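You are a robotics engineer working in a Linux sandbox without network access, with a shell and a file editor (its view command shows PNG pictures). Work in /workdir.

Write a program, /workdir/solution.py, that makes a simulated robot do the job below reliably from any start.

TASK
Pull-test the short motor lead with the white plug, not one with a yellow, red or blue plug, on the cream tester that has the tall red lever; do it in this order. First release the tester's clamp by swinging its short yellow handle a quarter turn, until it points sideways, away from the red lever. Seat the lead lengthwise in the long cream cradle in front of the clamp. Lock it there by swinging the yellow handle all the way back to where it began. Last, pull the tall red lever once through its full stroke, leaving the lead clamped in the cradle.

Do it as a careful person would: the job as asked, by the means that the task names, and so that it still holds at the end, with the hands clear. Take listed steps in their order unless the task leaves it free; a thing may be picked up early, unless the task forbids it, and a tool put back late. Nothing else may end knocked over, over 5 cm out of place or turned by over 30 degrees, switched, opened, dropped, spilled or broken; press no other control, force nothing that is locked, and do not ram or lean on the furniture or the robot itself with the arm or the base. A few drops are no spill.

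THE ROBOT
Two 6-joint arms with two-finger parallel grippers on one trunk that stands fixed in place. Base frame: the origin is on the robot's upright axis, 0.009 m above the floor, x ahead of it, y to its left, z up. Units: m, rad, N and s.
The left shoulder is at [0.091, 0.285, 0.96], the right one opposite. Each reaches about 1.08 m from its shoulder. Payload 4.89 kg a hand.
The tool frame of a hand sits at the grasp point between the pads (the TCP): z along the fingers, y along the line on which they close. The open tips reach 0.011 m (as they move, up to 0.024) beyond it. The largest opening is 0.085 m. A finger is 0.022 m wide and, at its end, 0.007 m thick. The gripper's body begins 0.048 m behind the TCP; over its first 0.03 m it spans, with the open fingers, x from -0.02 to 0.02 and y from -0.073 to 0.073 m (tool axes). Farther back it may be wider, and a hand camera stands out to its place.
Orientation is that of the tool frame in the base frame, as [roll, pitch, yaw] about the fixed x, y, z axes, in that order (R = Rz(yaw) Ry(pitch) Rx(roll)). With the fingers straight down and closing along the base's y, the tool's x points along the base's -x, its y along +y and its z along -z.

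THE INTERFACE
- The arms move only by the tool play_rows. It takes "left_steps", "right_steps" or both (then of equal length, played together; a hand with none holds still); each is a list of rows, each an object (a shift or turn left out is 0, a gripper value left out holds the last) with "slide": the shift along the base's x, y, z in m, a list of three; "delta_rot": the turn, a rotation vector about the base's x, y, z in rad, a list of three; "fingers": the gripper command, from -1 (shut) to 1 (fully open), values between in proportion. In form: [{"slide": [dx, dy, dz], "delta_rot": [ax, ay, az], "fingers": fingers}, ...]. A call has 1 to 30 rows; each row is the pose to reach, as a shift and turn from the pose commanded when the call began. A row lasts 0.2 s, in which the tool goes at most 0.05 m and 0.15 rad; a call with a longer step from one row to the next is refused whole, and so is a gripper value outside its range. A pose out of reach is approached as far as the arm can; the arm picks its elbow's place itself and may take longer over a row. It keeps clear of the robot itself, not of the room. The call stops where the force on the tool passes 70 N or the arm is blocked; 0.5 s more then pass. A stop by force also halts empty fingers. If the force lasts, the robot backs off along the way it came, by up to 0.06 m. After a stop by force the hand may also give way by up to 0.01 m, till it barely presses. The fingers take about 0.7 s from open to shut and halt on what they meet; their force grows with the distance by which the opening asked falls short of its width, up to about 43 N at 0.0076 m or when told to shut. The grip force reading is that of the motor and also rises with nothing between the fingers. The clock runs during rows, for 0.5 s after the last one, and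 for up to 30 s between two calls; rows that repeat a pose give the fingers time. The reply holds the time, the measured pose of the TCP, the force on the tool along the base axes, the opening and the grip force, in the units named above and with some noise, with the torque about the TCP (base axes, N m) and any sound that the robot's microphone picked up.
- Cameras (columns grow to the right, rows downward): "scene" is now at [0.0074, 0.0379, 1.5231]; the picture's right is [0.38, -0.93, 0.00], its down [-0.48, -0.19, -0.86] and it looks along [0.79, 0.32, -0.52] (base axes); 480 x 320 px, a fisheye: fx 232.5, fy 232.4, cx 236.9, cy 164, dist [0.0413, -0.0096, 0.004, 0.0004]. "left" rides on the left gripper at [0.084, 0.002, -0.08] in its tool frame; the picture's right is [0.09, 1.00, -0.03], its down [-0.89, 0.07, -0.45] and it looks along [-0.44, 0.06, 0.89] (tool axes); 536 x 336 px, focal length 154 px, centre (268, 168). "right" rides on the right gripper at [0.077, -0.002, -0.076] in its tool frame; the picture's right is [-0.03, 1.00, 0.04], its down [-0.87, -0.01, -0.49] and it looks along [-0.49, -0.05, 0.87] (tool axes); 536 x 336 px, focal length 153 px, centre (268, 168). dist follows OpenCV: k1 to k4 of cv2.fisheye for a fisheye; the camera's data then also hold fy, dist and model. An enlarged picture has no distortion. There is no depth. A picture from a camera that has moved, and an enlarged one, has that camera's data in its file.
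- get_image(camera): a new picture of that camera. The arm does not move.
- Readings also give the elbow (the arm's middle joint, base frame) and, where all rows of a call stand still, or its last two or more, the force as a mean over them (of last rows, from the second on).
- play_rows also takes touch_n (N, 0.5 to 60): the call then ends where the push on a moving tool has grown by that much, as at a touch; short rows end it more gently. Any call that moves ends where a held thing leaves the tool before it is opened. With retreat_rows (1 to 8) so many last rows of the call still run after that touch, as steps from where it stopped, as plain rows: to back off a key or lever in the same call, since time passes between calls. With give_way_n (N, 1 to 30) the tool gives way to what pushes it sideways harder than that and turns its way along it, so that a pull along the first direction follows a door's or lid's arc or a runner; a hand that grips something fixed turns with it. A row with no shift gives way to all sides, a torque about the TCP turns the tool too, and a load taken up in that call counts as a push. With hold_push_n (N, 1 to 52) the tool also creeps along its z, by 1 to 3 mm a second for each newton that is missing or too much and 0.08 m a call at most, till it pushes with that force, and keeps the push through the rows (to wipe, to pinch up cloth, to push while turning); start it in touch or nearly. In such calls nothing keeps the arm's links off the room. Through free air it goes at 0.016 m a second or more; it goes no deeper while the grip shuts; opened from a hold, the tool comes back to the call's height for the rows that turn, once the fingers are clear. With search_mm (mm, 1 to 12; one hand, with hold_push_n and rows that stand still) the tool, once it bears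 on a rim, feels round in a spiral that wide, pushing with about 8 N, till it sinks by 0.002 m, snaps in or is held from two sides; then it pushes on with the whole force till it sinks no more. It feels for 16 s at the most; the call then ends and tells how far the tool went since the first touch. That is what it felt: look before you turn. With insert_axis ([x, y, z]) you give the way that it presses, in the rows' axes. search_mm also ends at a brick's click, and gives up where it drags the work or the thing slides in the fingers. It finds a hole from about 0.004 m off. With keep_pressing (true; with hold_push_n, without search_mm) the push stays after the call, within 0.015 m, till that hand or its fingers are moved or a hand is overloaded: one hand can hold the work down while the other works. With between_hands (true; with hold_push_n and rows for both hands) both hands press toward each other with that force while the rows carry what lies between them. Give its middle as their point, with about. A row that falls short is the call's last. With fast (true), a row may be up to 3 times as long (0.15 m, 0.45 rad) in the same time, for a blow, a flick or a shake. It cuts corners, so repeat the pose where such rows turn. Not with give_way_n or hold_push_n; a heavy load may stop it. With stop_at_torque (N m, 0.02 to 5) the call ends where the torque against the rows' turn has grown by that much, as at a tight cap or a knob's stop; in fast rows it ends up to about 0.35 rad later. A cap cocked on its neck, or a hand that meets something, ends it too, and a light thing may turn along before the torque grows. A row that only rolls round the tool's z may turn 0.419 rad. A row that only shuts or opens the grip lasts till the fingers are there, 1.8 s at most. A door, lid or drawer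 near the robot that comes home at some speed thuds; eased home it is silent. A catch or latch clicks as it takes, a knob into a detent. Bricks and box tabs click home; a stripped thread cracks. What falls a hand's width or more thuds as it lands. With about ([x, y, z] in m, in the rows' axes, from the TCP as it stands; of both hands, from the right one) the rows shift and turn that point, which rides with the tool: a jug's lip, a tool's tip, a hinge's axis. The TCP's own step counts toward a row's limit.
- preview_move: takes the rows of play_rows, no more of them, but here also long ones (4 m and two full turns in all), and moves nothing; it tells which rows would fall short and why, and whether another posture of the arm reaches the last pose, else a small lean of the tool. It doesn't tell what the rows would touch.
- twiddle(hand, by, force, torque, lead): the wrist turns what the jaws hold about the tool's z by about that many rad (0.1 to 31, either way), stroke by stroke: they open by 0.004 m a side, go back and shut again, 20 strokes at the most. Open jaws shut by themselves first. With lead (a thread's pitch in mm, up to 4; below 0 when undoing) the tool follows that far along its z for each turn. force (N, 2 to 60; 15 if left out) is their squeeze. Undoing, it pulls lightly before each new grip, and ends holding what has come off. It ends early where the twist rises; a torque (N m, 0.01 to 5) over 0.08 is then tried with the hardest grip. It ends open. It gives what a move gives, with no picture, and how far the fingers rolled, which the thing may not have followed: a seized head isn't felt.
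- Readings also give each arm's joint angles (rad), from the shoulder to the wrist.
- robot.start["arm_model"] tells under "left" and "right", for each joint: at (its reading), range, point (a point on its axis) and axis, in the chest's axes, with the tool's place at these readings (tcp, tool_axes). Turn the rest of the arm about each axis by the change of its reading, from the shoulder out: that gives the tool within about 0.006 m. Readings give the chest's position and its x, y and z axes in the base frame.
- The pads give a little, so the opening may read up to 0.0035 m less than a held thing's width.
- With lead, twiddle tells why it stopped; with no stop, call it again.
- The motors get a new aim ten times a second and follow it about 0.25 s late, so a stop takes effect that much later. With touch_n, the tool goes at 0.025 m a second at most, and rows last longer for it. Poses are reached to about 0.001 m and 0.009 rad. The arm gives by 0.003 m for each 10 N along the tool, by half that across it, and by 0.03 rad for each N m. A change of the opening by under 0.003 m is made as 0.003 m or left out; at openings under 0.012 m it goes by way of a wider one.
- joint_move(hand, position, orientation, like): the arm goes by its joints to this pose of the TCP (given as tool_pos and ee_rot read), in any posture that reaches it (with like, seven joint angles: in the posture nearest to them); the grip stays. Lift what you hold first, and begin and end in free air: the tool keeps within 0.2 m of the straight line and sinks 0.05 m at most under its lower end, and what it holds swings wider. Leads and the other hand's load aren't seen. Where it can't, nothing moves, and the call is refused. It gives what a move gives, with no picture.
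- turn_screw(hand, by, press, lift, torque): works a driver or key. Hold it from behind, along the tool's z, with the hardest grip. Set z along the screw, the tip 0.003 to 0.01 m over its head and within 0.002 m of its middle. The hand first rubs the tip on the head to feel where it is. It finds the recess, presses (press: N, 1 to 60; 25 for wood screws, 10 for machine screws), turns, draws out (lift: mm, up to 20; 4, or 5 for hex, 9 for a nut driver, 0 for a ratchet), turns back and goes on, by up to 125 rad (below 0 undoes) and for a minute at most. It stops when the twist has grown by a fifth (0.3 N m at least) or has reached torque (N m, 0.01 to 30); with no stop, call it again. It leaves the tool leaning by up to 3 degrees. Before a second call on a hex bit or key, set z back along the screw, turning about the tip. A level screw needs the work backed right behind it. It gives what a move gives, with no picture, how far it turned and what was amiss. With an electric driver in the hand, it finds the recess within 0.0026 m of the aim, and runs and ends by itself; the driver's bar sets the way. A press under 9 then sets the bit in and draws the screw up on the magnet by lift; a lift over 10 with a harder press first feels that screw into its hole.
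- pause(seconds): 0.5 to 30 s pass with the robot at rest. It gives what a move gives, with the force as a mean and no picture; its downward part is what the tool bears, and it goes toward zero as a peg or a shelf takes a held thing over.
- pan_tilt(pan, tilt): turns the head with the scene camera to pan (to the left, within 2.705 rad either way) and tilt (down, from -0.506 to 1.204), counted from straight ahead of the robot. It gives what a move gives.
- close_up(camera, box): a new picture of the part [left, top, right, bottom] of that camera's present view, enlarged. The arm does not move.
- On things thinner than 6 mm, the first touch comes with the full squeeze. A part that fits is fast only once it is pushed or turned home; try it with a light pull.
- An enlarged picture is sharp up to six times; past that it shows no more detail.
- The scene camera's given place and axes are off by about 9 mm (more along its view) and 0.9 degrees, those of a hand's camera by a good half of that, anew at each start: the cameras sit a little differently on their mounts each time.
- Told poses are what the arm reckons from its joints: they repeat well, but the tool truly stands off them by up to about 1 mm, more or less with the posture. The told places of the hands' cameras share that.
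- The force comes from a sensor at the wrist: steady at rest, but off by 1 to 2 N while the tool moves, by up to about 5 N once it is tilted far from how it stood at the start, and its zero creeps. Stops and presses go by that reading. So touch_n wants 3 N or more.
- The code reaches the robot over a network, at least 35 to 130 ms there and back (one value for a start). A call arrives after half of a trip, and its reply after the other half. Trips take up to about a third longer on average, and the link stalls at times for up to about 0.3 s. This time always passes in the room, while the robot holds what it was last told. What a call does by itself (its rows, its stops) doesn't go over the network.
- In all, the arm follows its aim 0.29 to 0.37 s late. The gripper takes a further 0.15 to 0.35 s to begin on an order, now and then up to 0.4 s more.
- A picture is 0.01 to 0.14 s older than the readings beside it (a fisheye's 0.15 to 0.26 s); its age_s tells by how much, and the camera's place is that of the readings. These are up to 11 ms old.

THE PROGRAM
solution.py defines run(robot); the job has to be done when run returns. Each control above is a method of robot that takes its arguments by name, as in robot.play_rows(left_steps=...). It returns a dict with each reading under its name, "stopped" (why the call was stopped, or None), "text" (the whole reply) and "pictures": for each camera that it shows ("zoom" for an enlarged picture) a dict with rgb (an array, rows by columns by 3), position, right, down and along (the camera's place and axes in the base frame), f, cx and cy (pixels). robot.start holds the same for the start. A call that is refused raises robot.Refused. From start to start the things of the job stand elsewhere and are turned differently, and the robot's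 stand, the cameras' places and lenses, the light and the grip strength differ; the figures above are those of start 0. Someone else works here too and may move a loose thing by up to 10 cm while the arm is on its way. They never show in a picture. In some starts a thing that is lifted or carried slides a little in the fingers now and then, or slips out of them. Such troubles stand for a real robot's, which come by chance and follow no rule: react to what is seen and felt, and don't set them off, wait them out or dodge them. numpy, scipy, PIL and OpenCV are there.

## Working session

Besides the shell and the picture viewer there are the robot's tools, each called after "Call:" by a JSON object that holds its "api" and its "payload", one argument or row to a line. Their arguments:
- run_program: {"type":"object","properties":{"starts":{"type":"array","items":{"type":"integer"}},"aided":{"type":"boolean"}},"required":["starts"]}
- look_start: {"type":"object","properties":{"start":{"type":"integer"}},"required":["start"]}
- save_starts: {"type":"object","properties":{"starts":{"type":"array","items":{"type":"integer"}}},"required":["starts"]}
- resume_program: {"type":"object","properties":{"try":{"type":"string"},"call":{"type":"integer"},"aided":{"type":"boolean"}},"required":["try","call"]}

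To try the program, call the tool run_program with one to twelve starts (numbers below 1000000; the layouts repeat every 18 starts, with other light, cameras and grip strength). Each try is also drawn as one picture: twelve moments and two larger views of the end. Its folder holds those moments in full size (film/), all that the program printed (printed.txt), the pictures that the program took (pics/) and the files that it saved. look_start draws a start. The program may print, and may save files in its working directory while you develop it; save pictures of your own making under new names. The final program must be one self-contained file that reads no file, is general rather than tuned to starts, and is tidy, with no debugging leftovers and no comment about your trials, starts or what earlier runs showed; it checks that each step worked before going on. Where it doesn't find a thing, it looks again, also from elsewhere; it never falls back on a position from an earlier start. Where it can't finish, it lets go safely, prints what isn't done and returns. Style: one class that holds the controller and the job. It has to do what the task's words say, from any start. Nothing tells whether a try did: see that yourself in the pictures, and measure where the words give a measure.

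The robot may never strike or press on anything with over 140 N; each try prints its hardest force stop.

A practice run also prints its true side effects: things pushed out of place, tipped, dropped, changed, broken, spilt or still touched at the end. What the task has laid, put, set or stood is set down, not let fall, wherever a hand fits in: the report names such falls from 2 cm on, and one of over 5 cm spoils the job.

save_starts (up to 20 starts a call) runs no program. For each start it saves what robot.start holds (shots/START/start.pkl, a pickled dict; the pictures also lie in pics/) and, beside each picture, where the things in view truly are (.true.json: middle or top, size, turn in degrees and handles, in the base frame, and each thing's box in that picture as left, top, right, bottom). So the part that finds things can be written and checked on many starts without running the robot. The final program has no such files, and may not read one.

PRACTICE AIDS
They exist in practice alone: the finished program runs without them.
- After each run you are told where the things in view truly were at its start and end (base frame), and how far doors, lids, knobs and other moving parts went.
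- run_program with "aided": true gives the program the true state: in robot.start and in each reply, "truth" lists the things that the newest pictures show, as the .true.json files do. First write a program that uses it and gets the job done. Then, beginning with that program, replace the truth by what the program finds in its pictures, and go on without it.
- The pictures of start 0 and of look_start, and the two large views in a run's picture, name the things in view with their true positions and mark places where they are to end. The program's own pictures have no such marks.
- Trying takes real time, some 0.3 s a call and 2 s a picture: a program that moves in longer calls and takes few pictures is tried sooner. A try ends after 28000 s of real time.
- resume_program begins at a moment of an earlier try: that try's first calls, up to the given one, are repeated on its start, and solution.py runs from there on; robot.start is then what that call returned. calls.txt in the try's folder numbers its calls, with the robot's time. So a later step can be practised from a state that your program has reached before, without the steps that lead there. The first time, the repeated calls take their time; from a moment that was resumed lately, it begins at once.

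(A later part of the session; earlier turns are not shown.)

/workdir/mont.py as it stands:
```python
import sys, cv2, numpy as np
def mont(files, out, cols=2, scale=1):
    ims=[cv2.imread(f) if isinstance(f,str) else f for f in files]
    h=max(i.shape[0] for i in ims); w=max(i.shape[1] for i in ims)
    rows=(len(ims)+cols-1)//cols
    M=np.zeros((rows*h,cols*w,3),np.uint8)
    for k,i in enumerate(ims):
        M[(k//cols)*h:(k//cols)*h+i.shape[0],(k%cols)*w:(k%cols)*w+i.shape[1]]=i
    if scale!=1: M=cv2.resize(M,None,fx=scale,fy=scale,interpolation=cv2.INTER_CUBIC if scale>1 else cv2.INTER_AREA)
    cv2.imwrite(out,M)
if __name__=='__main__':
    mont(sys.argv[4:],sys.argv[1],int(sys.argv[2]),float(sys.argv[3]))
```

```bash
cd /workdir && ls && ls runs && cat build.sh && cat src/a_head.py src/a2_model.py
```

```text
aided_v0.py
build.sh
cal.pkl
explib.py
fitdims.py
kin.py
mont.py
pics
runs
shots
sol.py
solution.py
src
start0
t1.py
t2.py
t3.py
t4.py
tmp
tr.py
vis.py
003_start0
005_start0
006_start0
007_start0
008_start1
008_start11
008_start14
008_start17
008_start2
008_start7
009_start2
009_start7
#!/bin/bash
cd /workdir
cat src/a_head.py src/a2_model.py src/b_vision.py src/c_job.py > sol.py
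cp sol.py solution.py
for f in "$@"; do cat src/$f.py >> solution.py; done
python3 -c "import solution"
"""Pull-test the motor lead with the white plug.

Poses are 4 x 4 matrices in the base frame; lengths are in m, angles in rad.
Tester frame: origin in the middle of the cradle's floor, x towards the clamp, z up.
Lead frame: origin under the lead's middle, x from the plug to the ferrules, z up.
"""
import cv2
import numpy as np
from numpy.linalg import inv as inverse
from scipy.ndimage import map_coordinates
from scipy.optimize import least_squares
from scipy.spatial.transform import Rotation


def shift(x=0.0, y=0.0, z=0.0):
    pose = np.eye(4)
    pose[:3, 3] = x, y, z
    return pose


def turn(x=0.0, y=0.0, z=0.0):
    pose = np.eye(4)
    pose[:3, :3] = Rotation.from_rotvec([x, y, z]).as_matrix()
    return pose


def to_pose(values):
    """Pose(s) from rows of x, y, z, roll, pitch, yaw."""
    values = np.asarray(values, float)
    pose = np.tile(np.eye(4), values.shape[:-1] + (1, 1))
    pose[..., :3, :3] = Rotation.from_euler("xyz", values[..., 3:]).as_matrix()
    pose[..., :3, 3] = values[..., :3]
    return pose


def to_values(pose):
    return np.r_[pose[:3, 3], Rotation.from_matrix(pose[:3, :3]).as_euler("xyz")]


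def transform(pose, points):
    """Points (n, 3) of a frame, as seen from outside it; pose may be a stack of poses."""
    return np.asarray(points) @ np.swapaxes(pose[..., :3, :3], -1, -2) + pose[..., None, :3, 3]


def difference(start, goal):
    """Shift and rotation vector, in base axes, that lead from one pose to another."""
    return goal[:3, 3] - start[:3, 3], Rotation.from_matrix(goal[:3, :3] @ start[:3, :3].T).as_rotvec()


def grid(xs, ys, zs):
    return np.stack(np.meshgrid(xs, ys, zs, indexing="ij"), axis=-1).reshape(-1, 3).astype(float)


def rings(radius, *heights, count=24):
    """Points on circles round the z axis."""
    angles = np.arange(count) * 2 * np.pi / count
    return np.array([[radius * np.cos(a), radius * np.sin(a), z] for z in heights for a in angles])


# The tester, in its own frame.
PLATE_Z = -0.02
POWER_KNOB = (-0.108, -0.0226, 0.0)
ZERO_BUTTON = (-0.108, -0.1175, 0.0)
CLAMP_PIVOT = shift(0.1, 0.0, 0.031)
LEVER_PIVOT = shift(0.06, 0.105, 0.015) @ turn(y=0.098)
LOCKED, RELEASED = 0.0, -np.pi / 2
LEVER_STROKE = np.radians(60)

# Convex parts: their colour and their corners.
TESTER_PARTS = [
    ("yellow", rings(0.0325, PLATE_Z) + POWER_KNOB),
    ("blue", rings(0.01, -0.0187, -0.0077) + ZERO_BUTTON),
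    ("yellow", grid([-0.068, 0.068], [-0.02, 0.02], [PLATE_Z, 0.003])),
    ("red", transform(LEVER_PIVOT, rings(0.0093, 0.0905, 0.173))),
]
OUTLINE_POINTS = 40

# Patterns are lists of patches: a colour, points that show it, and points beside them that do not.
HANDLE_PATTERN = [("yellow", grid([0.04, 0.05, 0.06, 0.07], [-0.008, -0.006, 0.006, 0.008], [0]),
                   grid([0.04, 0.05, 0.06, 0.07], [-0.014, -0.012, 0.012, 0.014], [0]))]
LEVER_PATTERN = [("red", transform(LEVER_PIVOT, rings(0.003, 0.097, 0.13, 0.166, count=3)),
                  transform(LEVER_PIVOT, np.r_[rings(0.022, 0.11, 0.15, count=4), grid([0], [0], [0.06, 0.2])]))]
TESTER_PATTERN = LEVER_PATTERN + [
    ("yellow", rings(0.027, PLATE_Z, count=10) + POWER_KNOB, rings(0.039, PLATE_Z, count=10) + POWER_KNOB),
    ("red", rings(0.007, 0.0, count=4) + POWER_KNOB, rings(0.039, PLATE_Z, count=4) + POWER_KNOB),
    ("blue", rings(0.004, -0.011, count=4) + ZERO_BUTTON, rings(0.02, -0.011, count=6) + ZERO_BUTTON),
]

# The lead, in its own frame.
PLUG, WIRE, SLEEVE, FERRULES = (-0.048, 0, 0.005), (-0.01, 0, 0.003), (0.028, 0, 0.004), (0.059, 0, 0.002)
LEAD_PATTERN = [
    ("red", grid([-0.027, -0.02, -0.01, 0, 0.008, 0.015, 0.043], [-0.0007, 0.0007], [0.003]),
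     grid([-0.027, -0.02, -0.01, 0, 0.008, 0.015, 0.043], [-0.0037, 0.0037], [0.003])),
    ("blue", grid([0.019, 0.022, 0.034, 0.037], [-0.0045, 0, 0.0045], [0.004]),
     np.r_[grid([0.015, 0.041], [-0.004, 0, 0.004], [0.003]), grid([0.02, 0.028, 0.036], [-0.008, 0.008], [0.003])]),
    ("white", np.r_[grid([-0.057, -0.052, -0.047], [-0.007, 0, 0.007], [0.0105]),
                    grid([-0.038], [-0.005, 0, 0.005], [0.0105])],
     np.r_[grid([-0.0355], [-0.006, -0.002, 0.002, 0.006], [0.0105]),
           grid([-0.056, -0.048, -0.04], [-0.011, 0.011], [0.002, 0.0105])]),
]

# The hand, and how it holds things.
HANDS = ("left", "right")
DOWN = turn(y=np.pi)
FINGERTIP = 0.0235
PLUG_GRIP = shift(-0.045, 0.0, FINGERTIP + 0.003) @ DOWN
PLUG_OPENING, ROD_OPENING, FULL_OPENING = 0.026, 0.038, 0.085

# Ways about the tester, in its frame: over everything, along the cradle, and across in front of the lever.
HIGH_Z, LOW_Z, FRONT_X = 0.27, 0.1, -0.1
SEARCH_SPOTS = [(0.04, 0.33), (-0.15, 0.33), (-0.1, 0.0), (0.08, 0.0), (0.2, 0.33), (-0.3, 0.15),
                (-0.1, -0.3), (0.0, 0.6)]
HANDOVER = shift(-0.04, 0.075, PLATE_Z)
```

```bash
cd /workdir && cat src/b_vision.py
```

```text
def ramp(value, low, high):
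    return np.clip((value - low) / (high - low), 0.0, 1.0)


def make_view(camera, picture):
    """A picture with its camera's told pose, colour classes (0 to 1) and colour contrasts."""
    red, green, blue = cv2.split(cv2.GaussianBlur(np.asarray(picture["rgb"], np.float32), (0, 0), 0.7))
    most = np.maximum(np.maximum(red, green), blue) + 15
    least = np.minimum(np.minimum(red, green), blue) + 15
    light = most / np.percentile(most, 90)
    pose = shift(*picture["position"])
    pose[:3, :3] = np.column_stack([picture["right"], picture["down"], picture["along"]])
    classes = {
        "red": ramp((red - green) / most, 0.15, 0.5) * ramp((green - blue) / most, 0.3, 0.15),
        "yellow": ramp((np.minimum(red, green) - blue) / most, 0.18, 0.35),
        "blue": ramp((blue - red) / most, 0.12, 0.3) * ramp((blue - green) / most, 0.04, 0.15),
        "white": ramp(least / most, 0.7, 0.84) * ramp(light, 0.5, 0.8),
    }
    contrasts = {"red": (red - green) / most, "yellow": ((red + green) / 2 - blue) / most,
                 "blue": (blue - red) / most}
    return dict(picture, camera=camera, pose=pose, classes=classes, contrasts=contrasts)


def project(view, pose, points):
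    """Pixels of base points in a view whose camera stands at pose."""
    local = (points - pose[:3, 3]) @ pose[:3, :3]
    flat = local[..., :2] / np.maximum(local[..., 2:], 1e-4)
    if view.get("model") == "fisheye":
        radius = np.linalg.norm(flat, axis=-1, keepdims=True) + 1e-9
        angle = np.arctan(radius)
        flat = flat / radius * angle * np.polyval([*view["dist"][::-1], 1.0], angle ** 2)
    return flat * [view["f"], view.get("fy", view["f"])] + [view["cx"], view["cy"]]


def rays(view, pose, pixels):
    """Base directions in which the pixels of a view look."""
    flat = (np.asarray(pixels, float) - [view["cx"], view["cy"]]) / [view["f"], view.get("fy", view["f"])]
    if view.get("model") == "fisheye":
        flat = cv2.fisheye.undistortPoints(flat[None], np.eye(3), np.asarray(view["dist"], float))[0]
    return np.column_stack([flat, np.ones(len(flat))]) @ pose[:3, :3].T


def sample(image, pixels, outside=0.0):
    return map_coordinates(image, [pixels[..., 1], pixels[..., 0]], order=1, cval=outside)


def find_edges(view, pose, corners, colour, reach):
    """Follow the outline of a convex part and find, within reach of it, where its colour ends.

    Gives points on the outline, its normals there in the picture, and the pixels of the edges found.
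    """
    pixels = project(view, pose, corners)
    hull = cv2.convexHull(pixels.astype(np.float32), returnPoints=False).ravel()
    hull = np.r_[hull, hull[0]]
    sides = np.diff(pixels[hull], axis=0)
    lengths = np.linalg.norm(sides, axis=1) + 1e-9
    marks = np.r_[0.0, np.cumsum(lengths)]
    along = (np.arange(OUTLINE_POINTS) + 0.5) / OUTLINE_POINTS * marks[-1]
    side = np.searchsorted(marks, along) - 1
    share = ((along - marks[side]) / lengths[side])[:, None]
    points = corners[hull[side]] * (1 - share) + corners[hull[side + 1]] * share
    normals = sides[side, ::-1] * [1, -1] / lengths[side, None]
    expected = project(view, pose, points)

    span = max(2.0, reach * view["f"] / np.linalg.norm(corners.mean(axis=0) - pose[:3, 3]))
    steps = np.arange(-span - 1.5, span + 1.6, 0.25)
    profiles = sample(view["contrasts"][colour], expected[:, None] + steps[:, None] * normals[:, None], np.nan)
    drops = np.nan_to_num(profiles[:, :-12] - profiles[:, 12:])
    best = drops.argmax(axis=1)
    found = (drops.max(axis=1) > 0.05) & (best > 0) & (best < drops.shape[1] - 1)
    edges = expected + steps[best + 6, None] * normals
    return points[found], normals[found], edges[found]


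def match(views, poses, pattern):
    """For each pose and patch of a pattern: how much of its colour shows on it, and beside it."""
    shares = np.zeros((2, len(poses), len(pattern)))
    for view in views:
        for patch, (colour, *places) in enumerate(pattern):
            for side, points in enumerate(places):
                pixels = project(view, view["pose"], transform(poses, points))
                shares[side, :, patch] += sample(view["classes"][colour], pixels).mean(axis=1)
    return shares / len(views)


def score(views, poses, pattern):
    on, beside = match(views, poses, pattern)
    return (on - beside).mean(axis=1)


def refine(views, pose, pattern, spread):
    """The pose near the given one that fits a pattern best; spread is in the pose's own axes."""
    random = np.random.default_rng(0)
    spread = np.asarray(spread, float)
    mean, covariance = np.zeros(6), np.eye(6)
    for _ in range(22):
        trials = random.multivariate_normal(mean, covariance, 240)
        scores = score(views, pose @ to_pose(trials * spread), pattern) - 0.002 * (trials ** 2).sum(axis=1)
        steps = trials[np.argsort(scores)[-24:]] - mean
        covariance = 0.3 * covariance + 0.7 * steps.T @ steps / len(steps)
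        mean = mean + steps.mean(axis=0)
    return pose @ to_pose(mean * spread)


def guesses(views, pattern, anchors, heights, count):
    """The best level poses that put an anchor point of a pattern on a blob of its mask in the last view."""
    view, found = views[-1], []
    eye = view["pose"][:3, 3]
    turns = to_pose([[0, 0, 0, 0, 0, yaw] for yaw in np.radians(np.arange(-180, 180, 3))])
    for mask, anchor in anchors:
        _, _, stats, centres = cv2.connectedComponentsWithStats(mask.astype(np.uint8))
        for blob in 1 + np.argsort(-stats[1:, cv2.CC_STAT_AREA])[:30]:
            ray = rays(view, view["pose"], centres[[blob]])[0]
            ranges = (np.asarray(heights) - eye[2]) / min(ray[2], -1e-3)
            places = eye + ranges[(ranges > 0.05) & (ranges < 1.6), None] * ray
            if stats[blob, cv2.CC_STAT_AREA] < 4 or len(places) == 0:
                continue
            poses = np.concatenate([shift(*place) @ turns @ shift(*-np.array(anchor)) for place in places])
            scores = score(views, poses, pattern)
            found.append((scores.max(), poses[scores.argmax()]))
    return [pose for _, pose in sorted(found, key=lambda item: -item[0])[:count]]


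def spot_tester(view):
    """The tester's rough pose in one view and how well it fits there (0 to 1)."""
    classes = view["classes"]
    knobs = (classes["red"] > 0.5) & (cv2.dilate(classes["yellow"], np.ones((15, 15))) > 0.5)
    poses = [refine([view], pose, TESTER_PATTERN, (0.012, 0.012, 0.02, 0, 0, 0.05))
             for pose in guesses([view], TESTER_PATTERN, [(knobs, POWER_KNOB)], np.arange(0.55, 1.1, 0.02), 3)]
    if not poses:
        return None, 0.0
    scores = score([view], np.array(poses), TESTER_PATTERN)
    return poses[scores.argmax()], scores.max()


def is_white_lead(views, pose):
    """Whether every view shows the red wire, the blue sleeve and a white plug at this pose."""
    for view in views:
        (wire, sleeve, plug), (beside_wire, _, _) = match([view], pose[None], LEAD_PATTERN)[:, 0]
        if wire - beside_wire < 0.25 or sleeve < 0.3 or plug < 0.6:
            return False
    return True


def spot_lead(views, heights):
    """The pose of the lead with the white plug, lying at about one of these heights, or None."""
    classes = views[-1]["classes"]
    anchors = [(classes["blue"] > 0.5, SLEEVE), (classes["red"] > 0.5, WIRE)]
    tilt = 0.06 if len(views) > 1 else 0.0
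    poses = [refine(views, pose, LEAD_PATTERN, (0.004, 0.002, 0.006, 0, tilt, 0.04))
             for pose in guesses(views, LEAD_PATTERN, anchors, heights, 8)]
    poses = [pose for pose in poses if is_white_lead(views, pose)]
    return poses[score(views, np.array(poses), LEAD_PATTERN).argmax()] if poses else None
```

```bash
cd /workdir && cat src/c_job.py
```

```text
class PullTest:
    """Controls the robot and does the job. A step that cannot be done raises RuntimeError."""

    def __init__(self, robot):
        self.robot = robot
        self.state = robot.start
        self.aim = {hand: self.tool(hand) for hand in HANDS}
        self.first_views = {camera: make_view(camera, robot.start["pictures"][camera])
                            for camera in HANDS + ("scene",)}
        self.mount = {hand: inverse(self.tool(hand)) @ self.first_views[hand]["pose"] for hand in HANDS}
        self.correction = {}
        self.tester = None
        self.hand = None
        self.holding_lead = False

    # ---- The job ----

    def run(self):
        steps = [
            ("find the tester", self.find_tester),
            ("release the clamp", lambda: self.swing_handle(RELEASED)),
            ("seat the lead with the white plug", self.seat_lead),
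            ("lock the clamp", self.lock_lead),
            ("pull the lever", self.pull_lever),
            ("check that the lead is still clamped", self.check_clamped),
        ]
        for index, (_, step) in enumerate(steps):
            try:
                step()
            except (RuntimeError, self.robot.Refused) as trouble:
                print(f"Stopped: {trouble}. Not done: {'; '.join(name for name, _ in steps[index:])}.")
                break
        else:
            print("Done: the lead with the white plug is pull-tested and stays clamped in the cradle.")
        self.withdraw()

    def withdraw(self):
        """Set down what is carried, let go and lift the hand clear."""
        if self.hand is None:
            return
        try:
            if self.holding_lead:
                self.feel(shift(z=-0.15) @ self.tool())
            if self.state[self.hand + "_width"] < PLUG_OPENING - 0.003:
                self.grip(PLUG_OPENING + 0.004)
            self.rise()
        except (RuntimeError, self.robot.Refused) as trouble:
            print(f"The hand could not be lifted clear: {trouble}.")

    # ---- The tester ----

    def find_tester(self):
        """Find the tester roughly; if the first pictures do not show it, look around with the head."""
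        views = list(self.first_views.values())
        for gaze in (None, (0.0, 0.8), (-0.5, 0.8), (0.5, 0.8), (-1.1, 0.7), (1.1, 0.7)):
            if gaze:
                self.state = self.robot.pan_tilt(pan=gaze[0], tilt=gaze[1])
                self.robot.pause(seconds=0.5)
                views = [make_view("scene", self.robot.get_image(camera="scene")["pictures"]["scene"])]
            pose, fit = max(map(spot_tester, views), key=lambda found: found[1])
            if fit > 0.76:
                self.tester = pose
                return
        raise RuntimeError("no tester with a red lever is in sight")

    def survey(self):
        """Look at the tester from all round, to place it exactly and to calibrate this hand's camera."""
        corners = np.concatenate([points for _, points in TESTER_PARTS])
        stands = [(0.02, 0.0, turn()), (-0.02, 0.02, turn(z=1.4)), (-0.16, 0.0, turn(y=-0.4)),
                  (-0.02, 0.06, turn(z=-1.4))]
        for back in (0.0, 0.04):
            views = []
            for x, y, lean in stands:
                self.move(self.within_reach(self.at(x - back, y, HIGH_Z) @ inverse(DOWN) @ lean @ DOWN),
                          opening=FULL_OPENING)
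                views.append(self.look(transform(self.tester, corners), margin=14))
            rough = refine(views, self.tester, TESTER_PATTERN, (0.015, 0.015, 0.015, 0, 0, 0.04))
            if score(views, rough[None], TESTER_PATTERN)[0] > 0.4:
                self.tester = rough
                if self.calibrate(views, (0.012, 0.009, 0.006, 0.004, 0.0025)):
                    self.travel(self.within_reach(self.at(-0.05, 0.0, LOW_Z)))
                    views.append(self.look(transform(self.tester, corners[corners[:, 2] < 0.01])))
                    if self.calibrate(views, (0.003, 0.002)):
                        return
                    self.rise()
        raise RuntimeError("the pictures of the tester do not agree with each other")

    def calibrate(self, views, reaches):
        """Fit the tester's pose and the camera's offset to the outlines in the views; tell if they fit."""
        def poses(values):
            return self.tester @ shift(*values[:3]) @ turn(z=values[3]), to_pose(values[4:])

        def misses(values, edges):
            tester, offset = poses(values)
            gaps = [((project(view, view["told"] @ offset, transform(tester, points)) - pixels) * normals).sum(axis=1)
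                    for view, points, normals, pixels in edges]
            return np.concatenate(gaps + [values[4:7] / 0.005, values[7:] / 0.01])

        values = np.r_[np.zeros(4), to_values(self.correction.get(self.hand, np.eye(4)))]
        for reach in reaches:
            tester, offset = poses(values)
            edges = []
            for view in views:
                for colour, corners in TESTER_PARTS:
                    points, normals, pixels = find_edges(view, view["told"] @ offset, transform(tester, corners),
                                                         colour, reach)
                    edges.append((view, transform(inverse(tester), points), normals, pixels))
            fit = least_squares(misses, values, args=(edges,), loss="cauchy", f_scale=max(0.5, 250 * reach),
                                x_scale=0.01)
            values = fit.x
        if np.sum(np.abs(fit.fun) < 1.5) < 0.5 * OUTLINE_POINTS * len(edges):
            return False
        self.tester, self.correction[self.hand] = poses(values)
        return True

    def at(self, x, y, z):
        """The tool pointing down at a place in the tester's frame."""
        return self.tester @ shift(x, y, z) @ DOWN

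    def on_tester(self, pose):
        """The position of a pose in the tester's frame."""
        return (inverse(self.tester) @ pose)[:3, 3]

    # ---- The clamp ----

    def handle_grip(self, angle, above=0.0):
        return self.tester @ CLAMP_PIVOT @ turn(z=angle) @ shift(0.053, 0.0, 0.01 + above) @ DOWN

    def handle_angle(self):
        """Look at the yellow handle and measure how far it is swung."""
        pivot = self.tester @ CLAMP_PIVOT
        angles = np.radians(np.arange(-110, 20, 0.25))
        poses = np.array([pivot @ turn(z=angle) for angle in angles])
        for x, z in ((0.03, LOW_Z + 0.03), (-0.03, LOW_Z), (0.0, HIGH_Z)):
            self.along_cradle(x, z, opening=0.06)
            view = self.look(transform(pivot, grid([-0.02, 0.085], [-0.085, 0.02], [0])))
            scores = score([view], poses, HANDLE_PATTERN)
            if scores.max() > 0.4:
                return angles[scores > 0.85 * scores.max()].mean()
        raise RuntimeError("the yellow handle is not in sight")

    def swing_handle(self, goal):
        """Take the yellow handle from above and swing it against its stop at the goal angle."""
        self.use(self.hand_for([self.handle_grip(angle, 0.06) for angle in (LOCKED, RELEASED)]))
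        onward = 1.0 if goal == LOCKED else -1.0
        angle = self.handle_angle()
        for beyond in np.radians([3.0, 5.0, 7.0]):
            self.move(self.at(0.1, 0.0, LOW_Z), self.handle_grip(angle, 0.06), opening=ROD_OPENING, step=0.02)
            self.settle(self.handle_grip(angle, 0.03))
            if not self.feel(self.handle_grip(angle)) and 0.014 < self.grip(0.0) < 0.026:
                arc = np.linspace(angle, goal + onward * beyond, 25)[1:]
                self.play([self.handle_grip(between) for between in arc], settle=2)
            self.grip(ROD_OPENING)
            self.move(shift(z=0.06) @ self.tool(), self.at(0.1, 0.0, LOW_Z), step=0.02)
            angle = self.handle_angle()
            if onward * (goal - angle) < np.radians(3.5):
                return
        raise RuntimeError("the yellow handle does not go to its stop")

    def lock_lead(self):
        """Close the clamp; if that shifts the lead, open it and seat the lead anew."""
        for attempt in range(3):
            if attempt:
                self.swing_handle(RELEASED)
                self.seat_lead()
            self.swing_handle(LOCKED)
            if self.lead_in_cradle():
                return
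        raise RuntimeError("the lead does not stay seated under the clamp")

    def check_clamped(self):
        if LOCKED - self.handle_angle() > np.radians(5) or not self.lead_in_cradle():
            raise RuntimeError("the lead is not seen clamped in the cradle after the pull")

    # ---- The lead ----

    def seat_lead(self):
        """Fetch the lead, again if it is moved, slips or lands badly, until it is seen seated."""
        expected = None
        for _ in range(10):
            lead = self.find_lead(expected)
            if self.is_seated(lead):
                return
            expected = lead
            if self.pick_up(lead):
                direct = self.reaches(self.hand, self.plug_poses(self.tester))
                self.set_down(self.tester if direct else self.tester @ HANDOVER)
                expected = self.tool() @ inverse(PLUG_GRIP)
            self.grip(PLUG_OPENING)
            self.holding_lead = False
            self.move(shift(z=0.035) @ self.tool(), step=0.01)
        raise RuntimeError("the lead could not be seated")

    def is_seated(self, lead, slack=0.0):
        plug, tip = transform(inverse(self.tester) @ lead, [PLUG, FERRULES]) - [PLUG, FERRULES]
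        return (np.all(np.abs(plug) < np.array([0.005, 0.0032, 0.005]) + slack)
                and np.all(np.abs(tip) < np.array([0.005, 0.005, 0.006]) + slack))

    def lead_in_cradle(self):
        views = []
        for x, z in ((0.0, LOW_Z + 0.02), (-0.05, LOW_Z - 0.02), (-0.02, LOW_Z + 0.05), (-0.07, LOW_Z)):
            self.along_cradle(x, z, opening=0.06)
            views.append(self.look_at_lead(self.tester))
            lead = spot_lead(views[-2:], [self.tester[2, 3] + SLEEVE[2]]) if len(views) > 1 else None
            if lead is not None and self.is_seated(lead, slack=0.002):
                return True
        return False

    def look_at_lead(self, lead):
        return self.look(transform(lead, grid([-0.075, 0.075], [-0.04, 0.04], [0.005])))

    def find_lead(self, expected):
        """The exact pose of the white-plugged lead: look where it is expected, then all over the bench."""
        heights = self.tester[2, 3] + np.arange(-0.08, 0.025, 0.006)
        spots = SEARCH_SPOTS * 2
        if expected is not None:
            spots = [None, self.on_tester(expected)[:2]] + spots
        for spot in spots:
            if spot is None:
                view = self.look_at_lead(expected)
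            else:
                x, y = spot
                self.use("left" if y > 0.12 else self.hand)
                self.travel(self.within_reach(self.at(np.clip(x + 0.02, -0.15, 0.08), np.clip(y, -0.1, 0.36), HIGH_Z)),
                            opening=FULL_OPENING)
                view = self.look(transform(self.tester, grid([x - 0.16, x + 0.16], [y - 0.2, y + 0.2], [-0.05])), 0)
            lead = spot_lead([view], heights)
            if lead is not None:
                lead = self.inspect_lead(lead)
            if lead is not None:
                return lead
        raise RuntimeError("no lead with a white plug is in sight")

    def inspect_lead(self, lead):
        """Come down over the lead's plug and measure its pose from two places; None if it is not there."""
        hands = HANDS if self.on_tester(lead)[1] < 0.12 else HANDS[:1]  # the right wrist would meet the lever
        hands = [hand for hand in hands if self.reaches(hand, self.plug_poses(lead, hand))]
        if not hands:
            raise RuntimeError("the lead lies out of reach")
        self.use(max(hands, key=lambda hand: self.reaches(hand, self.plug_poses(self.tester))))
        views = []
        for ahead, above in ((0.04, 0.09), (0.0, 0.045)):
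            stand = self.within_reach(self.plug_poses(lead, self.hand)[0] @ shift(-ahead, 0.0, -above))
            if views:
                self.move(stand, step=0.01)
            else:
                self.travel(stand, opening=ROD_OPENING)
            views.append(self.look_at_lead(lead))
            lead = spot_lead(views, lead[2, 3] + np.arange(-0.016, 0.025, 0.004))
            if lead is None:
                return None
        return lead

    def plug_poses(self, lead, hand=None):
        """The upright tool at a lead's plug and above it, turned no farther than that hand's wrist goes."""
        yaw = np.arctan2(lead[1, 0], lead[0, 0])
        foot = transform(lead, [PLUG])[0] - [0.0, 0.0, PLUG[2]]
        grip = shift(*foot) @ turn(z=yaw) @ shift(-PLUG[0]) @ PLUG_GRIP
        angles = self.joints_for(hand, grip) if hand else None
        if angles is not None:
            wrist = self.robot.start["arm_model"][hand]
            low, high = wrist["range"][-1]
            excess = angles[-1] - np.clip(angles[-1], low + 0.07, high - 0.07)
            grip = grip @ turn(z=-excess * np.dot(wrist["axis"][-1], wrist["tool_axes"][2]))
        return [grip, shift(z=0.04) @ grip]

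    def pick_up(self, lead):
        """Feel for the surface on both sides of the plug, grip the plug just above it and lift."""
        grip = self.plug_poses(lead, self.hand)[0]
        self.settle(shift(z=0.016) @ grip, opening=PLUG_OPENING)
        if self.feel(shift(z=-0.007) @ grip):
            floor = self.tool()[2, 3] - grip[2, 3]
            if floor > 0.003:
                return False
            grip = shift(z=np.clip(0.0, floor + 0.001, floor + 0.004)) @ grip
        self.move(grip, step=0.002)
        self.grip(0.0)
        if self.held_lead() is None:
            return False
        self.holding_lead = True
        return True

    def held_lead(self):
        """The lead's pose in the tool's frame, or None if the fingers do not hold the white plug."""
        if not 0.008 < self.state[self.hand + "_width"] < 0.024:
            return None
        nominal = self.tool() @ inverse(PLUG_GRIP)
        views = [self.look_at_lead(nominal)]
        poses = np.array([nominal @ shift(PLUG[0] + x, 0.0, z) @ turn(y=pitch) @ shift(-PLUG[0])
                          for x, z, pitch in grid(np.arange(-0.014, 0.015, 0.002), [-0.004, -0.002, 0.0, 0.002],
                                                  np.arange(-0.4, 0.6, 0.04))])
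        lead = refine(views, poses[score(views, poses, LEAD_PATTERN).argmax()], LEAD_PATTERN,
                      (0.002, 0.001, 0.002, 0, 0.03, 0.015))
        return inverse(self.tool()) @ lead if is_white_lead(views, lead) else None

    def set_down(self, place):
        """Carry the lead round the front of the lever and lower it until it bears; stop if it is lost."""
        x, y, _ = self.on_tester(self.tool())
        over = shift(z=0.03) @ place @ PLUG_GRIP
        height = PLUG_GRIP[2, 3] + 0.03
        lifted = shift(z=self.tester[2, 3] + height - self.tool()[2, 3]) @ self.tool()
        way = [lifted]
        if np.linalg.norm(np.concatenate(difference(lifted, over)) * [1, 1, 0, 0, 0, 0.1]) > 0.03:
            front = min(x, FRONT_X)
            drawn_back = shift(*self.tester[:3, 0] * (front - x)) @ lifted
            way += [drawn_back, self.at(front, np.clip(y, 0.04, 0.24), height),
                    self.at(FRONT_X, self.on_tester(over)[1], height)]
        for pose in way + [over]:
            if self.move(pose, step=0.02):
                return
        held = self.held_lead()
        if held is None:
            held = inverse(PLUG_GRIP)
        goal = place @ inverse(held)
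        if not self.settle(shift(z=0.012) @ goal):
            self.feel(shift(z=-0.008) @ goal, touch_n=5.0)

    # ---- The lever ----

    def lever_grip(self, hand, angle, aside=0.0):
        """The tool along the lever, one finger before it and one behind, the camera on the hand's own side."""
        side = -np.pi / 2 if hand == "left" else np.pi / 2
        return self.tester @ LEVER_PIVOT @ turn(y=-angle) @ shift(z=0.15) @ turn(z=side) @ DOWN @ shift(aside)

    def lever_angle(self):
        x, _, z = (inverse(self.tester @ LEVER_PIVOT) @ self.tool())[:3, 3]
        return np.arctan2(-x, z)

    def pull_lever(self):
        """Pull the lever until its stop is felt, then guide it back against its spring and let go."""
        hands = [hand for hand in HANDS if self.reaches(hand, [self.lever_grip(hand, angle, aside) for angle, aside
                                                               in ((0.0, 0.05), (0.0, 0.0), (1.2, 0.0))], 0.35)]
        if not hands:
            raise RuntimeError("the lever is out of reach")
        self.use(hands[0])
        beside = self.lever_grip(self.hand, 0.0, 0.05)
        for _ in range(3):
            self.rise()
            self.travel(beside, opening=ROD_OPENING, over_all=True)
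            self.settle(self.lever_grip(self.hand, 0.0, 0.028))
            pulled = False
            if not self.feel(self.lever_grip(self.hand, 0.0)) and 0.013 < self.grip(0.0) < 0.026:
                pulled = self.stroke_lever()
            self.grip(ROD_OPENING)
            self.move(self.tool() @ shift(0.05), step=0.01)
            if pulled:
                self.rise()
                return
        raise RuntimeError("the lever does not go through its stroke")

    def stroke_lever(self):
        """With the lever in hand: out to its stop and back. Tells whether the stop was reached."""
        def swing(goal, **how):
            arc = np.linspace(self.lever_angle(), goal, 21)[1:]
            return self.play([self.lever_grip(self.hand, angle) for angle in arc], **how)

        def in_hand():
            return self.state[self.hand + "_width"] > 0.013

        pulled = False
        if not swing(LEVER_STROKE - 0.08):
            for goal in LEVER_STROKE + np.arange(-0.04, 0.2, 0.025):
                before = self.lever_angle()
                if self.play([self.lever_grip(self.hand, goal)], step=0.002) or not in_hand():
                    break
                pulled = self.lever_angle() > LEVER_STROKE - 0.03
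                if pulled and self.lever_angle() - before < 0.01:
                    break
        if in_hand():
            swing(0.0)
        return pulled

    # ---- Seeing ----

    def look(self, points, margin=6):
        """An enlarged view of these base points from the working hand's camera."""
        wide = self.first_views[self.hand]
        size = np.array(wide["rgb"].shape[1::-1])
        correction = self.correction.get(self.hand, np.eye(4))
        pixels = project(wide, self.tool() @ self.mount[self.hand] @ correction, points)
        low = np.clip(pixels.min(axis=0) - margin, 0, size - 60)
        high = np.clip(pixels.max(axis=0) + margin, low + 60, size)
        reply = self.robot.close_up(camera=self.hand, box=[int(edge) for edge in (*low, *high)])
        view = make_view(self.hand, reply["pictures"]["zoom"])
        return dict(view, told=view["pose"], pose=view["pose"] @ correction)

    # ---- Reach ----

    def joints_for(self, hand, goal):
        """Joint angles that put a hand's tool at a pose, in the arm's usual posture, or None."""
        model = {key: np.array(value, float) for key, value in self.robot.start["arm_model"][hand].items()}
        chest, tool = shift(*self.robot.start["chest position"]), shift(*model["tcp"])
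        chest[:3, :3], tool[:3, :3] = np.transpose(self.robot.start["chest axes"]), model["tool_axes"].T
        angles = model["at"].copy()
        for _ in range(50):
            link, points, axes = chest, [], []
            for point, axis, change in zip(model["point"], model["axis"], angles - model["at"]):
                points.append(transform(link, [point])[0])
                axes.append(link[:3, :3] @ axis)
                link = link @ shift(*point) @ turn(*axis * change) @ shift(*-point)
            error = np.concatenate(difference(link @ tool, goal))
            if np.linalg.norm(error) < 2e-4:
                angles[-1] = (angles[-1] + np.pi) % (2 * np.pi) - np.pi
                return angles
            rates = np.hstack([np.cross(axes, (link @ tool)[:3, 3] - points), axes])
            change = np.linalg.solve(rates @ rates.T + 1e-5 * np.eye(len(angles)), rates @ error)
            angles += change * min(1.0, 0.3 / np.abs(change).max())
        return None

    def reaches(self, hand, poses, bend=0.15):
        """Whether a hand gets to all these poses within its joints' ranges, with the elbow still bent."""
        low, high = np.transpose(self.robot.start["arm_model"][hand]["range"])
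        solutions = (self.joints_for(hand, pose) for pose in poses)
        return all(angles is not None and angles[3] > bend and np.all((low - 1e-3 < angles) & (angles < high + 1e-3))
                   for angles in solutions)

    def within_reach(self, pose):
        """The pose, drawn level towards the working arm's shoulder as far as needed."""
        inward = (np.array(self.robot.start["arm_model"][self.hand]["point"][0]) - pose[:3, 3]) * [1, 1, 0]
        for distance in np.arange(0.0, 0.4, 0.01):
            nearer = shift(*inward * distance / np.linalg.norm(inward)) @ pose
            if self.reaches(self.hand, [nearer], 0.3):
                return nearer
        raise RuntimeError("a pose is out of reach")

    def hand_for(self, poses):
        for bend in (0.45, 0.15):
            for hand in HANDS:
                if self.reaches(hand, poses, bend):
                    return hand
        raise RuntimeError("the clamp is out of reach")

    def use(self, hand):
        """Make this the working hand: park the other one, and calibrate the camera at first use."""
        if hand != self.hand:
            self.hand = HANDS[1 - HANDS.index(hand)]
            self.rise()
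            side = 1.0 if self.hand == "left" else -1.0
            parked = shift(0.4, 0.42 * side, self.tester[2, 3] + HIGH_Z + 0.15) @ DOWN
            self.move(self.within_reach(shift(z=parked[2, 3] - self.tool()[2, 3]) @ self.tool()), parked)
            self.hand = hand
        if hand not in self.correction:
            self.rise()
            self.survey()

    # ---- Moving ----

    def tool(self, hand=None):
        hand = hand or self.hand
        return to_pose([*self.state[hand + "_tool_pos"], *self.state[hand + "_ee_rot"]])

    def play(self, poses, opening=None, step=0.04, settle=1, **guard):
        """Go straight from pose to pose. Gives the reason why the robot stopped short, or None."""
        way = [self.aim[self.hand]]
        for pose in poses:
            start = way[-1]
            slide, rotation = difference(start, pose)
            count = int(max(np.linalg.norm(slide) / step, np.linalg.norm(rotation) / 0.12)) + 1
            for share in np.arange(1, count + 1) / count:
                way.append(shift(*start[:3, 3] + slide * share) @ turn(*rotation * share)
                           @ shift(*-start[:3, 3]) @ start)
        way = way[1:] + way[-1:] * settle
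        fingers = {} if opening is None else {"fingers": 2 * opening / FULL_OPENING - 1}
        for first in range(0, len(way), 30):
            batch = way[first:first + 30]
            rows = [dict(fingers, slide=slide.tolist(), delta_rot=rotation.tolist())
                    for slide, rotation in (difference(self.aim[self.hand], pose) for pose in batch)]
            self.state = self.robot.play_rows(**{self.hand + "_steps": rows}, **guard)
            self.aim[self.hand] = self.tool() if self.state["stopped"] else batch[-1]
            if self.state["stopped"]:
                return self.state["stopped"]
        return None

    def move(self, *poses, opening=None, step=0.04):
        """Go through free air. Tells whether a carried lead was lost; any other stop is an error."""
        self.aim[self.hand] = self.tool()
        way = [self.tool()]
        for pose in poses:
            way += self.unwinding(way[-1], pose) + [pose]
        stopped = self.play(way[1:], opening, step, settle=2)
        if self.holding_lead and self.state[self.hand + "_width"] < 0.002:
            self.holding_lead = False
            return True
        if np.linalg.norm(difference(self.tool(), poses[-1])[0]) > 0.012:
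            raise RuntimeError(f"the {self.hand} hand did not get where it should ({stopped})")
        return False

    def unwinding(self, start, goal):
        """A pose in between, where the short way round would run the wrist past its limit."""
        ends = [self.joints_for(self.hand, pose) for pose in (start, goal)]
        if ends[0] is None or ends[1] is None or abs(ends[1][-1] - ends[0][-1]) < 2.5:
            return []
        wrist = self.robot.start["arm_model"][self.hand]
        twist = (ends[1][-1] - ends[0][-1]) * np.dot(wrist["axis"][-1], wrist["tool_axes"][2])
        return [start @ turn(z=twist / 3), start @ turn(z=twist * 2 / 3)]

    def settle(self, pose, opening=None):
        """Move to a pose and take out what error is left."""
        return self.move(pose, opening=opening, step=0.01) or self.move(pose)

    def feel(self, pose, touch_n=4.0):
        """Creep towards a pose; tells whether something was met on the way."""
        return bool(self.play([pose], step=0.0025, settle=0, touch_n=touch_n))

    def grip(self, opening):
        """Drive the fingers to an opening; gives the opening reached."""
        self.play([], opening, settle=4)
        return self.state[self.hand + "_width"]

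    def raised(self, pose):
        return self.within_reach(shift(z=max(0.0, HIGH_Z - self.on_tester(pose)[2])) @ pose)

    def rise(self):
        """Lift the hand over everything; from beside the lever, first draw back along the cradle."""
        x, y, z = self.on_tester(self.tool())
        if z < HIGH_Z - 0.01:
            if x > -0.03 and y < 0.03:
                self.move(shift(z=max(0.0, LOW_Z - z)) @ self.tool(), self.at(-0.04, 0.0, max(z, LOW_Z)), step=0.02)
            self.move(self.raised(self.tool()), step=0.03)

    def travel(self, goal, opening=None, over_all=False):
        """Go to a pose by way of the height that clears everything, unless it is close by."""
        slide, rotation = difference(self.tool(), goal)
        if over_all or np.linalg.norm(slide[:2]) > 0.06 or np.linalg.norm(rotation) > 0.3:
            self.rise()
            self.move(self.raised(goal), opening=opening)
        self.move(goal, opening=opening, step=0.02)

    def along_cradle(self, x, z, opening):
        """Go to a place over the cradle, where the way is free at any height, as far in as the arm reaches."""
        stands = (self.at(nearer, 0.0, z) for nearer in np.arange(x, -0.045, -0.01))
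        goal = next((stand for stand in stands if self.reaches(self.hand, [stand], 0.3)), None)
        if goal is None:
            goal = self.within_reach(self.at(min(x, -0.04), 0.0, z))
        here = self.on_tester(self.tool())
        if abs(here[1]) > 0.03 or np.linalg.norm(difference(self.tool(), goal)[1]) > 0.2:
            self.travel(self.within_reach(self.at(-0.05, 0.0, z)), opening)
        self.move(goal, opening=opening, step=0.02)


def run(robot):
    PullTest(robot).run()
```

```bash
cd /workdir && cat src/z_debug.py; wc runs/009_start2/log.txt runs/009_start7/log.txt; ls runs/009_start2 runs/009_start2/pics
```

```text
# ======== development wrapper: logging only ========
import pickle, traceback
np.set_printoptions(precision=1, suppress=True, linewidth=220)
_K = np.array([1e3, 1e3, 1e3, 57.3, 57.3, 57.3])
def run(robot):
    job = PullTest(robot); f = open('log.txt', 'w'); shots = []; last = {'truth': robot.start.get('truth')}
    def log(*a): print(f"{job.state.get('clock', 0):6.1f}", *a, file=f, flush=True)
    class Spy:
        Refused = robot.Refused; start = robot.start
        def __getattr__(s, n):
            def call(**k):
                r = getattr(robot, n)(**k)
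                if r.get('truth'): last['truth'] = r['truth']
                if n == 'play_rows':
                    extra = [l[:110] for l in r['text'].split('\n') if not l.startswith(('clock', 'left', 'right', 'chest', 'head')) and 'as much as was asked' not in l]
                    F = np.array(r[job.hand + '_ft_force'])
                    if extra or np.linalg.norm(F) > 9: log('   !', job.hand, F, r[job.hand + '_width'], extra)
                return r
            return call
    job.robot = Spy()
    def rel(p): return None if p is None else to_values(inverse(job.tester) @ p) * _K
    def true_lead():
        T = [t for t in last['truth'] or [] if t['name'] == 'finished motor lead']
        if not T: return ''
        t = T[0]; return f"true {rel(shift(*t['centre']) @ shift(z=-0.0053) @ turn(z=np.radians(t['yaw'] + 90)))} tilt {t['tilt']}"
    def now(n): return [t.get('now') for t in last['truth'] or [] if t['name'].endswith(n)]
    def tester():
        T = [t for t in robot.start.get('truth') or [] if 'cradle' in t['name']]
        v = to_values(job.tester) * _K
        return f"{v[[0,1,2,5]]} cam {to_values(job.correction.get(job.hand, np.eye(4))) * _K}" + (f" err {v[:3] - np.array(T[0]['top']) * 1e3}" if T else '')
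    def wrap(name, show):
        g = getattr(job, name)
        def w(*a, **k):
            r = g(*a, **k); s = show(r, *a)
            if s is not None: log(name, job.hand, s)
            return r
        setattr(job, name, w)
    def keep(v, *a):
        shots.append(dict(view={k: x for k, x in v.items() if k not in ('classes', 'contrasts')}, tool=job.tool(), tester=job.tester, truth=last['truth'], clock=job.state['clock'], by=[s.name for s in traceback.extract_stack() if s.name not in ('w', 'keep', 'look_at_lead')][-1]))
    wrap('look', keep)
    wrap('calibrate', lambda r, *a: f'{r} {tester()}')
    wrap('handle_angle', lambda r, *a: f'{np.degrees(r) + 90:.1f} {now("clamp")}')
    wrap('inspect_lead', lambda r, l: f'#{len(shots)} rough {rel(l)} -> {rel(r)} {true_lead()}')
    wrap('held_lead', lambda r, *a: f'#{len(shots)} w {job.state[job.hand + "_width"]} ' + ('None' if r is None else f'{to_values(PLUG_GRIP @ r) * _K} abs {rel(job.tool() @ r)}') + ' ' + true_lead())
    wrap('feel', lambda r, p: f'{r} short {difference(job.tool(), p)[0] * 1e3} at {job.on_tester(job.tool()) * 1e3}' if r else None)
    wrap('is_seated', lambda r, l: f'{r} {rel(l)} {true_lead()}' if abs(rel(l)[1]) < 30 else None)
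    wrap('pick_up', lambda r, *a: None if r else 'FAILED')
    la = []
    wrap('lever_angle', lambda r: la.append(round(float(np.degrees(r)), 1)))
    wrap('stroke_lever', lambda r: f'{r} {sorted(set(la))}')
    try:
        if 'hook' in globals(): hook(job, log)
        job.run()
    finally:
        pickle.dump(shots, open('shots.pkl', 'wb'))
   9   86  497 runs/009_start2/log.txt
  21  325 1811 runs/009_start7/log.txt
  30  411 2308 total
runs/009_start2:
calls.txt
film
film.png
log.txt
pics
printed.txt
shots.pkl
solution.py

runs/009_start2/pics:
000_left.json
000_left.png
000_right.json
000_right.png
000_scene.json
000_scene.png
004_zoom.json
004_zoom.png
006_zoom.json
006_zoom.png
009_zoom.json
009_zoom.png
011_zoom.json
011_zoom.png
017_zoom.json
017_zoom.png
019_zoom.json
019_zoom.png
033_zoom.json
033_zoom.png
035_zoom.json
035_zoom.png
049_zoom.json
049_zoom.png
051_zoom.json
051_zoom.png
065_zoom.json
065_zoom.png
067_zoom.json
067_zoom.png
```

```bash
cd /workdir && cat runs/009_start2/log.txt; echo; cat runs/009_start7/log.txt; python3 mont.py tmp/m.png 3 0.8 runs/009_start2/pics/{019,033,035,049,051,065}_zoom.png
```

```text
  16.9 calibrate left True [564.  -88.5 848.3   0. ] cam [-2.6 -0.4 -8.5  0.8  0.4 -0.3] err [-0.  -0.5  0.3]
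  25.0 calibrate left True [564.  -88.4 848.3   0.1] cam [-2.3 -0.6 -8.2  0.8  0.4 -0.3] err [ 0.  -0.4  0.3]
  27.2 handle_angle left 90.4 [90.0]
  38.5    ! left [ 8.6 -7.1  0.3] 0.0191 []
  55.9 handle_angle left 7.1 [0.0]
  69.6    ! left [12.6 -6.1  0.3] 0.0191 []
  86.1 handle_angle left 6.9 [-0.0]
  99.8    ! left [ 18.  -10.3   0.2] 0.02 []
 116.5 handle_angle left 7.9 [-0.0]

  21.3 calibrate right True [ 714.5 -228.4  848.9    4.4] cam [ 3.6  2.3 -0.1 -0.4  0.2 -0.1] err [0.5 0.6 0.9]
  29.6 calibrate right True [ 714.5 -228.4  848.8    4.4] cam [ 3.2  2.2 -0.2 -0.4  0.3 -0.1] err [0.5 0.6 0.8]
  32.0 handle_angle right 90.6 [90.0]
  58.4 handle_angle right 2.0 [-0.0]
  82.8 calibrate left True [ 713.  -229.7  849.9    4. ] cam [ 3.2 -2.3  7.9 -0.2  0.2 -0.4] err [-1.  -0.7  1.9]
  90.0 calibrate left True [ 713.2 -229.4  849.4    4.2] cam [ 3.3 -2.7  8.5 -0.3  0.3 -0.6] err [-0.8 -0.4  1.4]
 105.5 inspect_lead left #15 rough [127.4 348.9 -62.2   0.    0.    6.1] -> [127.3 348.7 -60.9   0.   -0.2   5.5] true [127.6 349.  -62.7   0.    0.    6.8] tilt 0
 112.3 feel left True short [ 0.4  0.2 -2.8] at [ 82.2 344.1 -38.7]
 116.3 held_lead left #16 w 0.0178 [ 6.   0.5 -3.5 -0.  -2.   0.3] abs [133.  349.9 -64.9  -0.3  -1.9   5.8] true [127.6 349.  -61.7   0.    0.    5.8] tilt 0
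 129.6 held_lead left #17 w 0.0178 None true [ 0.7 -0.6 29.3  0.   0.  -0.2] tilt 1
 135.1 feel left True short [ 0.4 -0.4 -7.8] at [-45.4   0.4  26.3]
 144.0 inspect_lead left #20 rough [-0.4  0.8  0.5  0.   0.   0.4] -> [-0.9  0.5  1.1  0.  -0.  -0.4] true [-0.2  0.4 -1.7  0.   0.  -0.2] tilt 0
 144.0 is_seated left True [-0.9  0.5  1.1  0.  -0.  -0.4] true [-0.2  0.4 -1.7  0.   0.  -0.2] tilt 0
 160.1 handle_angle right 3.2 [-0.0]
 186.7 handle_angle right 91.5 [89.4]
 190.5 is_seated right True [ 1.4  1.2 -1.6  0.  -0.7 -0.1] true [-0.2  0.4 -1.7  0.   0.  -0.2] tilt 0
 213.4    ! right [ 4.3 -1.7  1.8] 0.0189 ['heard: thud']
 217.8    ! right [13.6  0.  11.4] 0.0189 []
 224.1 stroke_lever right True [-0.1, 55.1, 57.6, 58.9, 60.1, 60.2]
 239.2 handle_angle right 91.5 [89.4]
 243.0 is_seated right True [ 1.3  1.4 -1.7  0.  -0.5  0. ] true [-0.2  0.4 -1.7  0.   0.  -0.2] tilt 0
```

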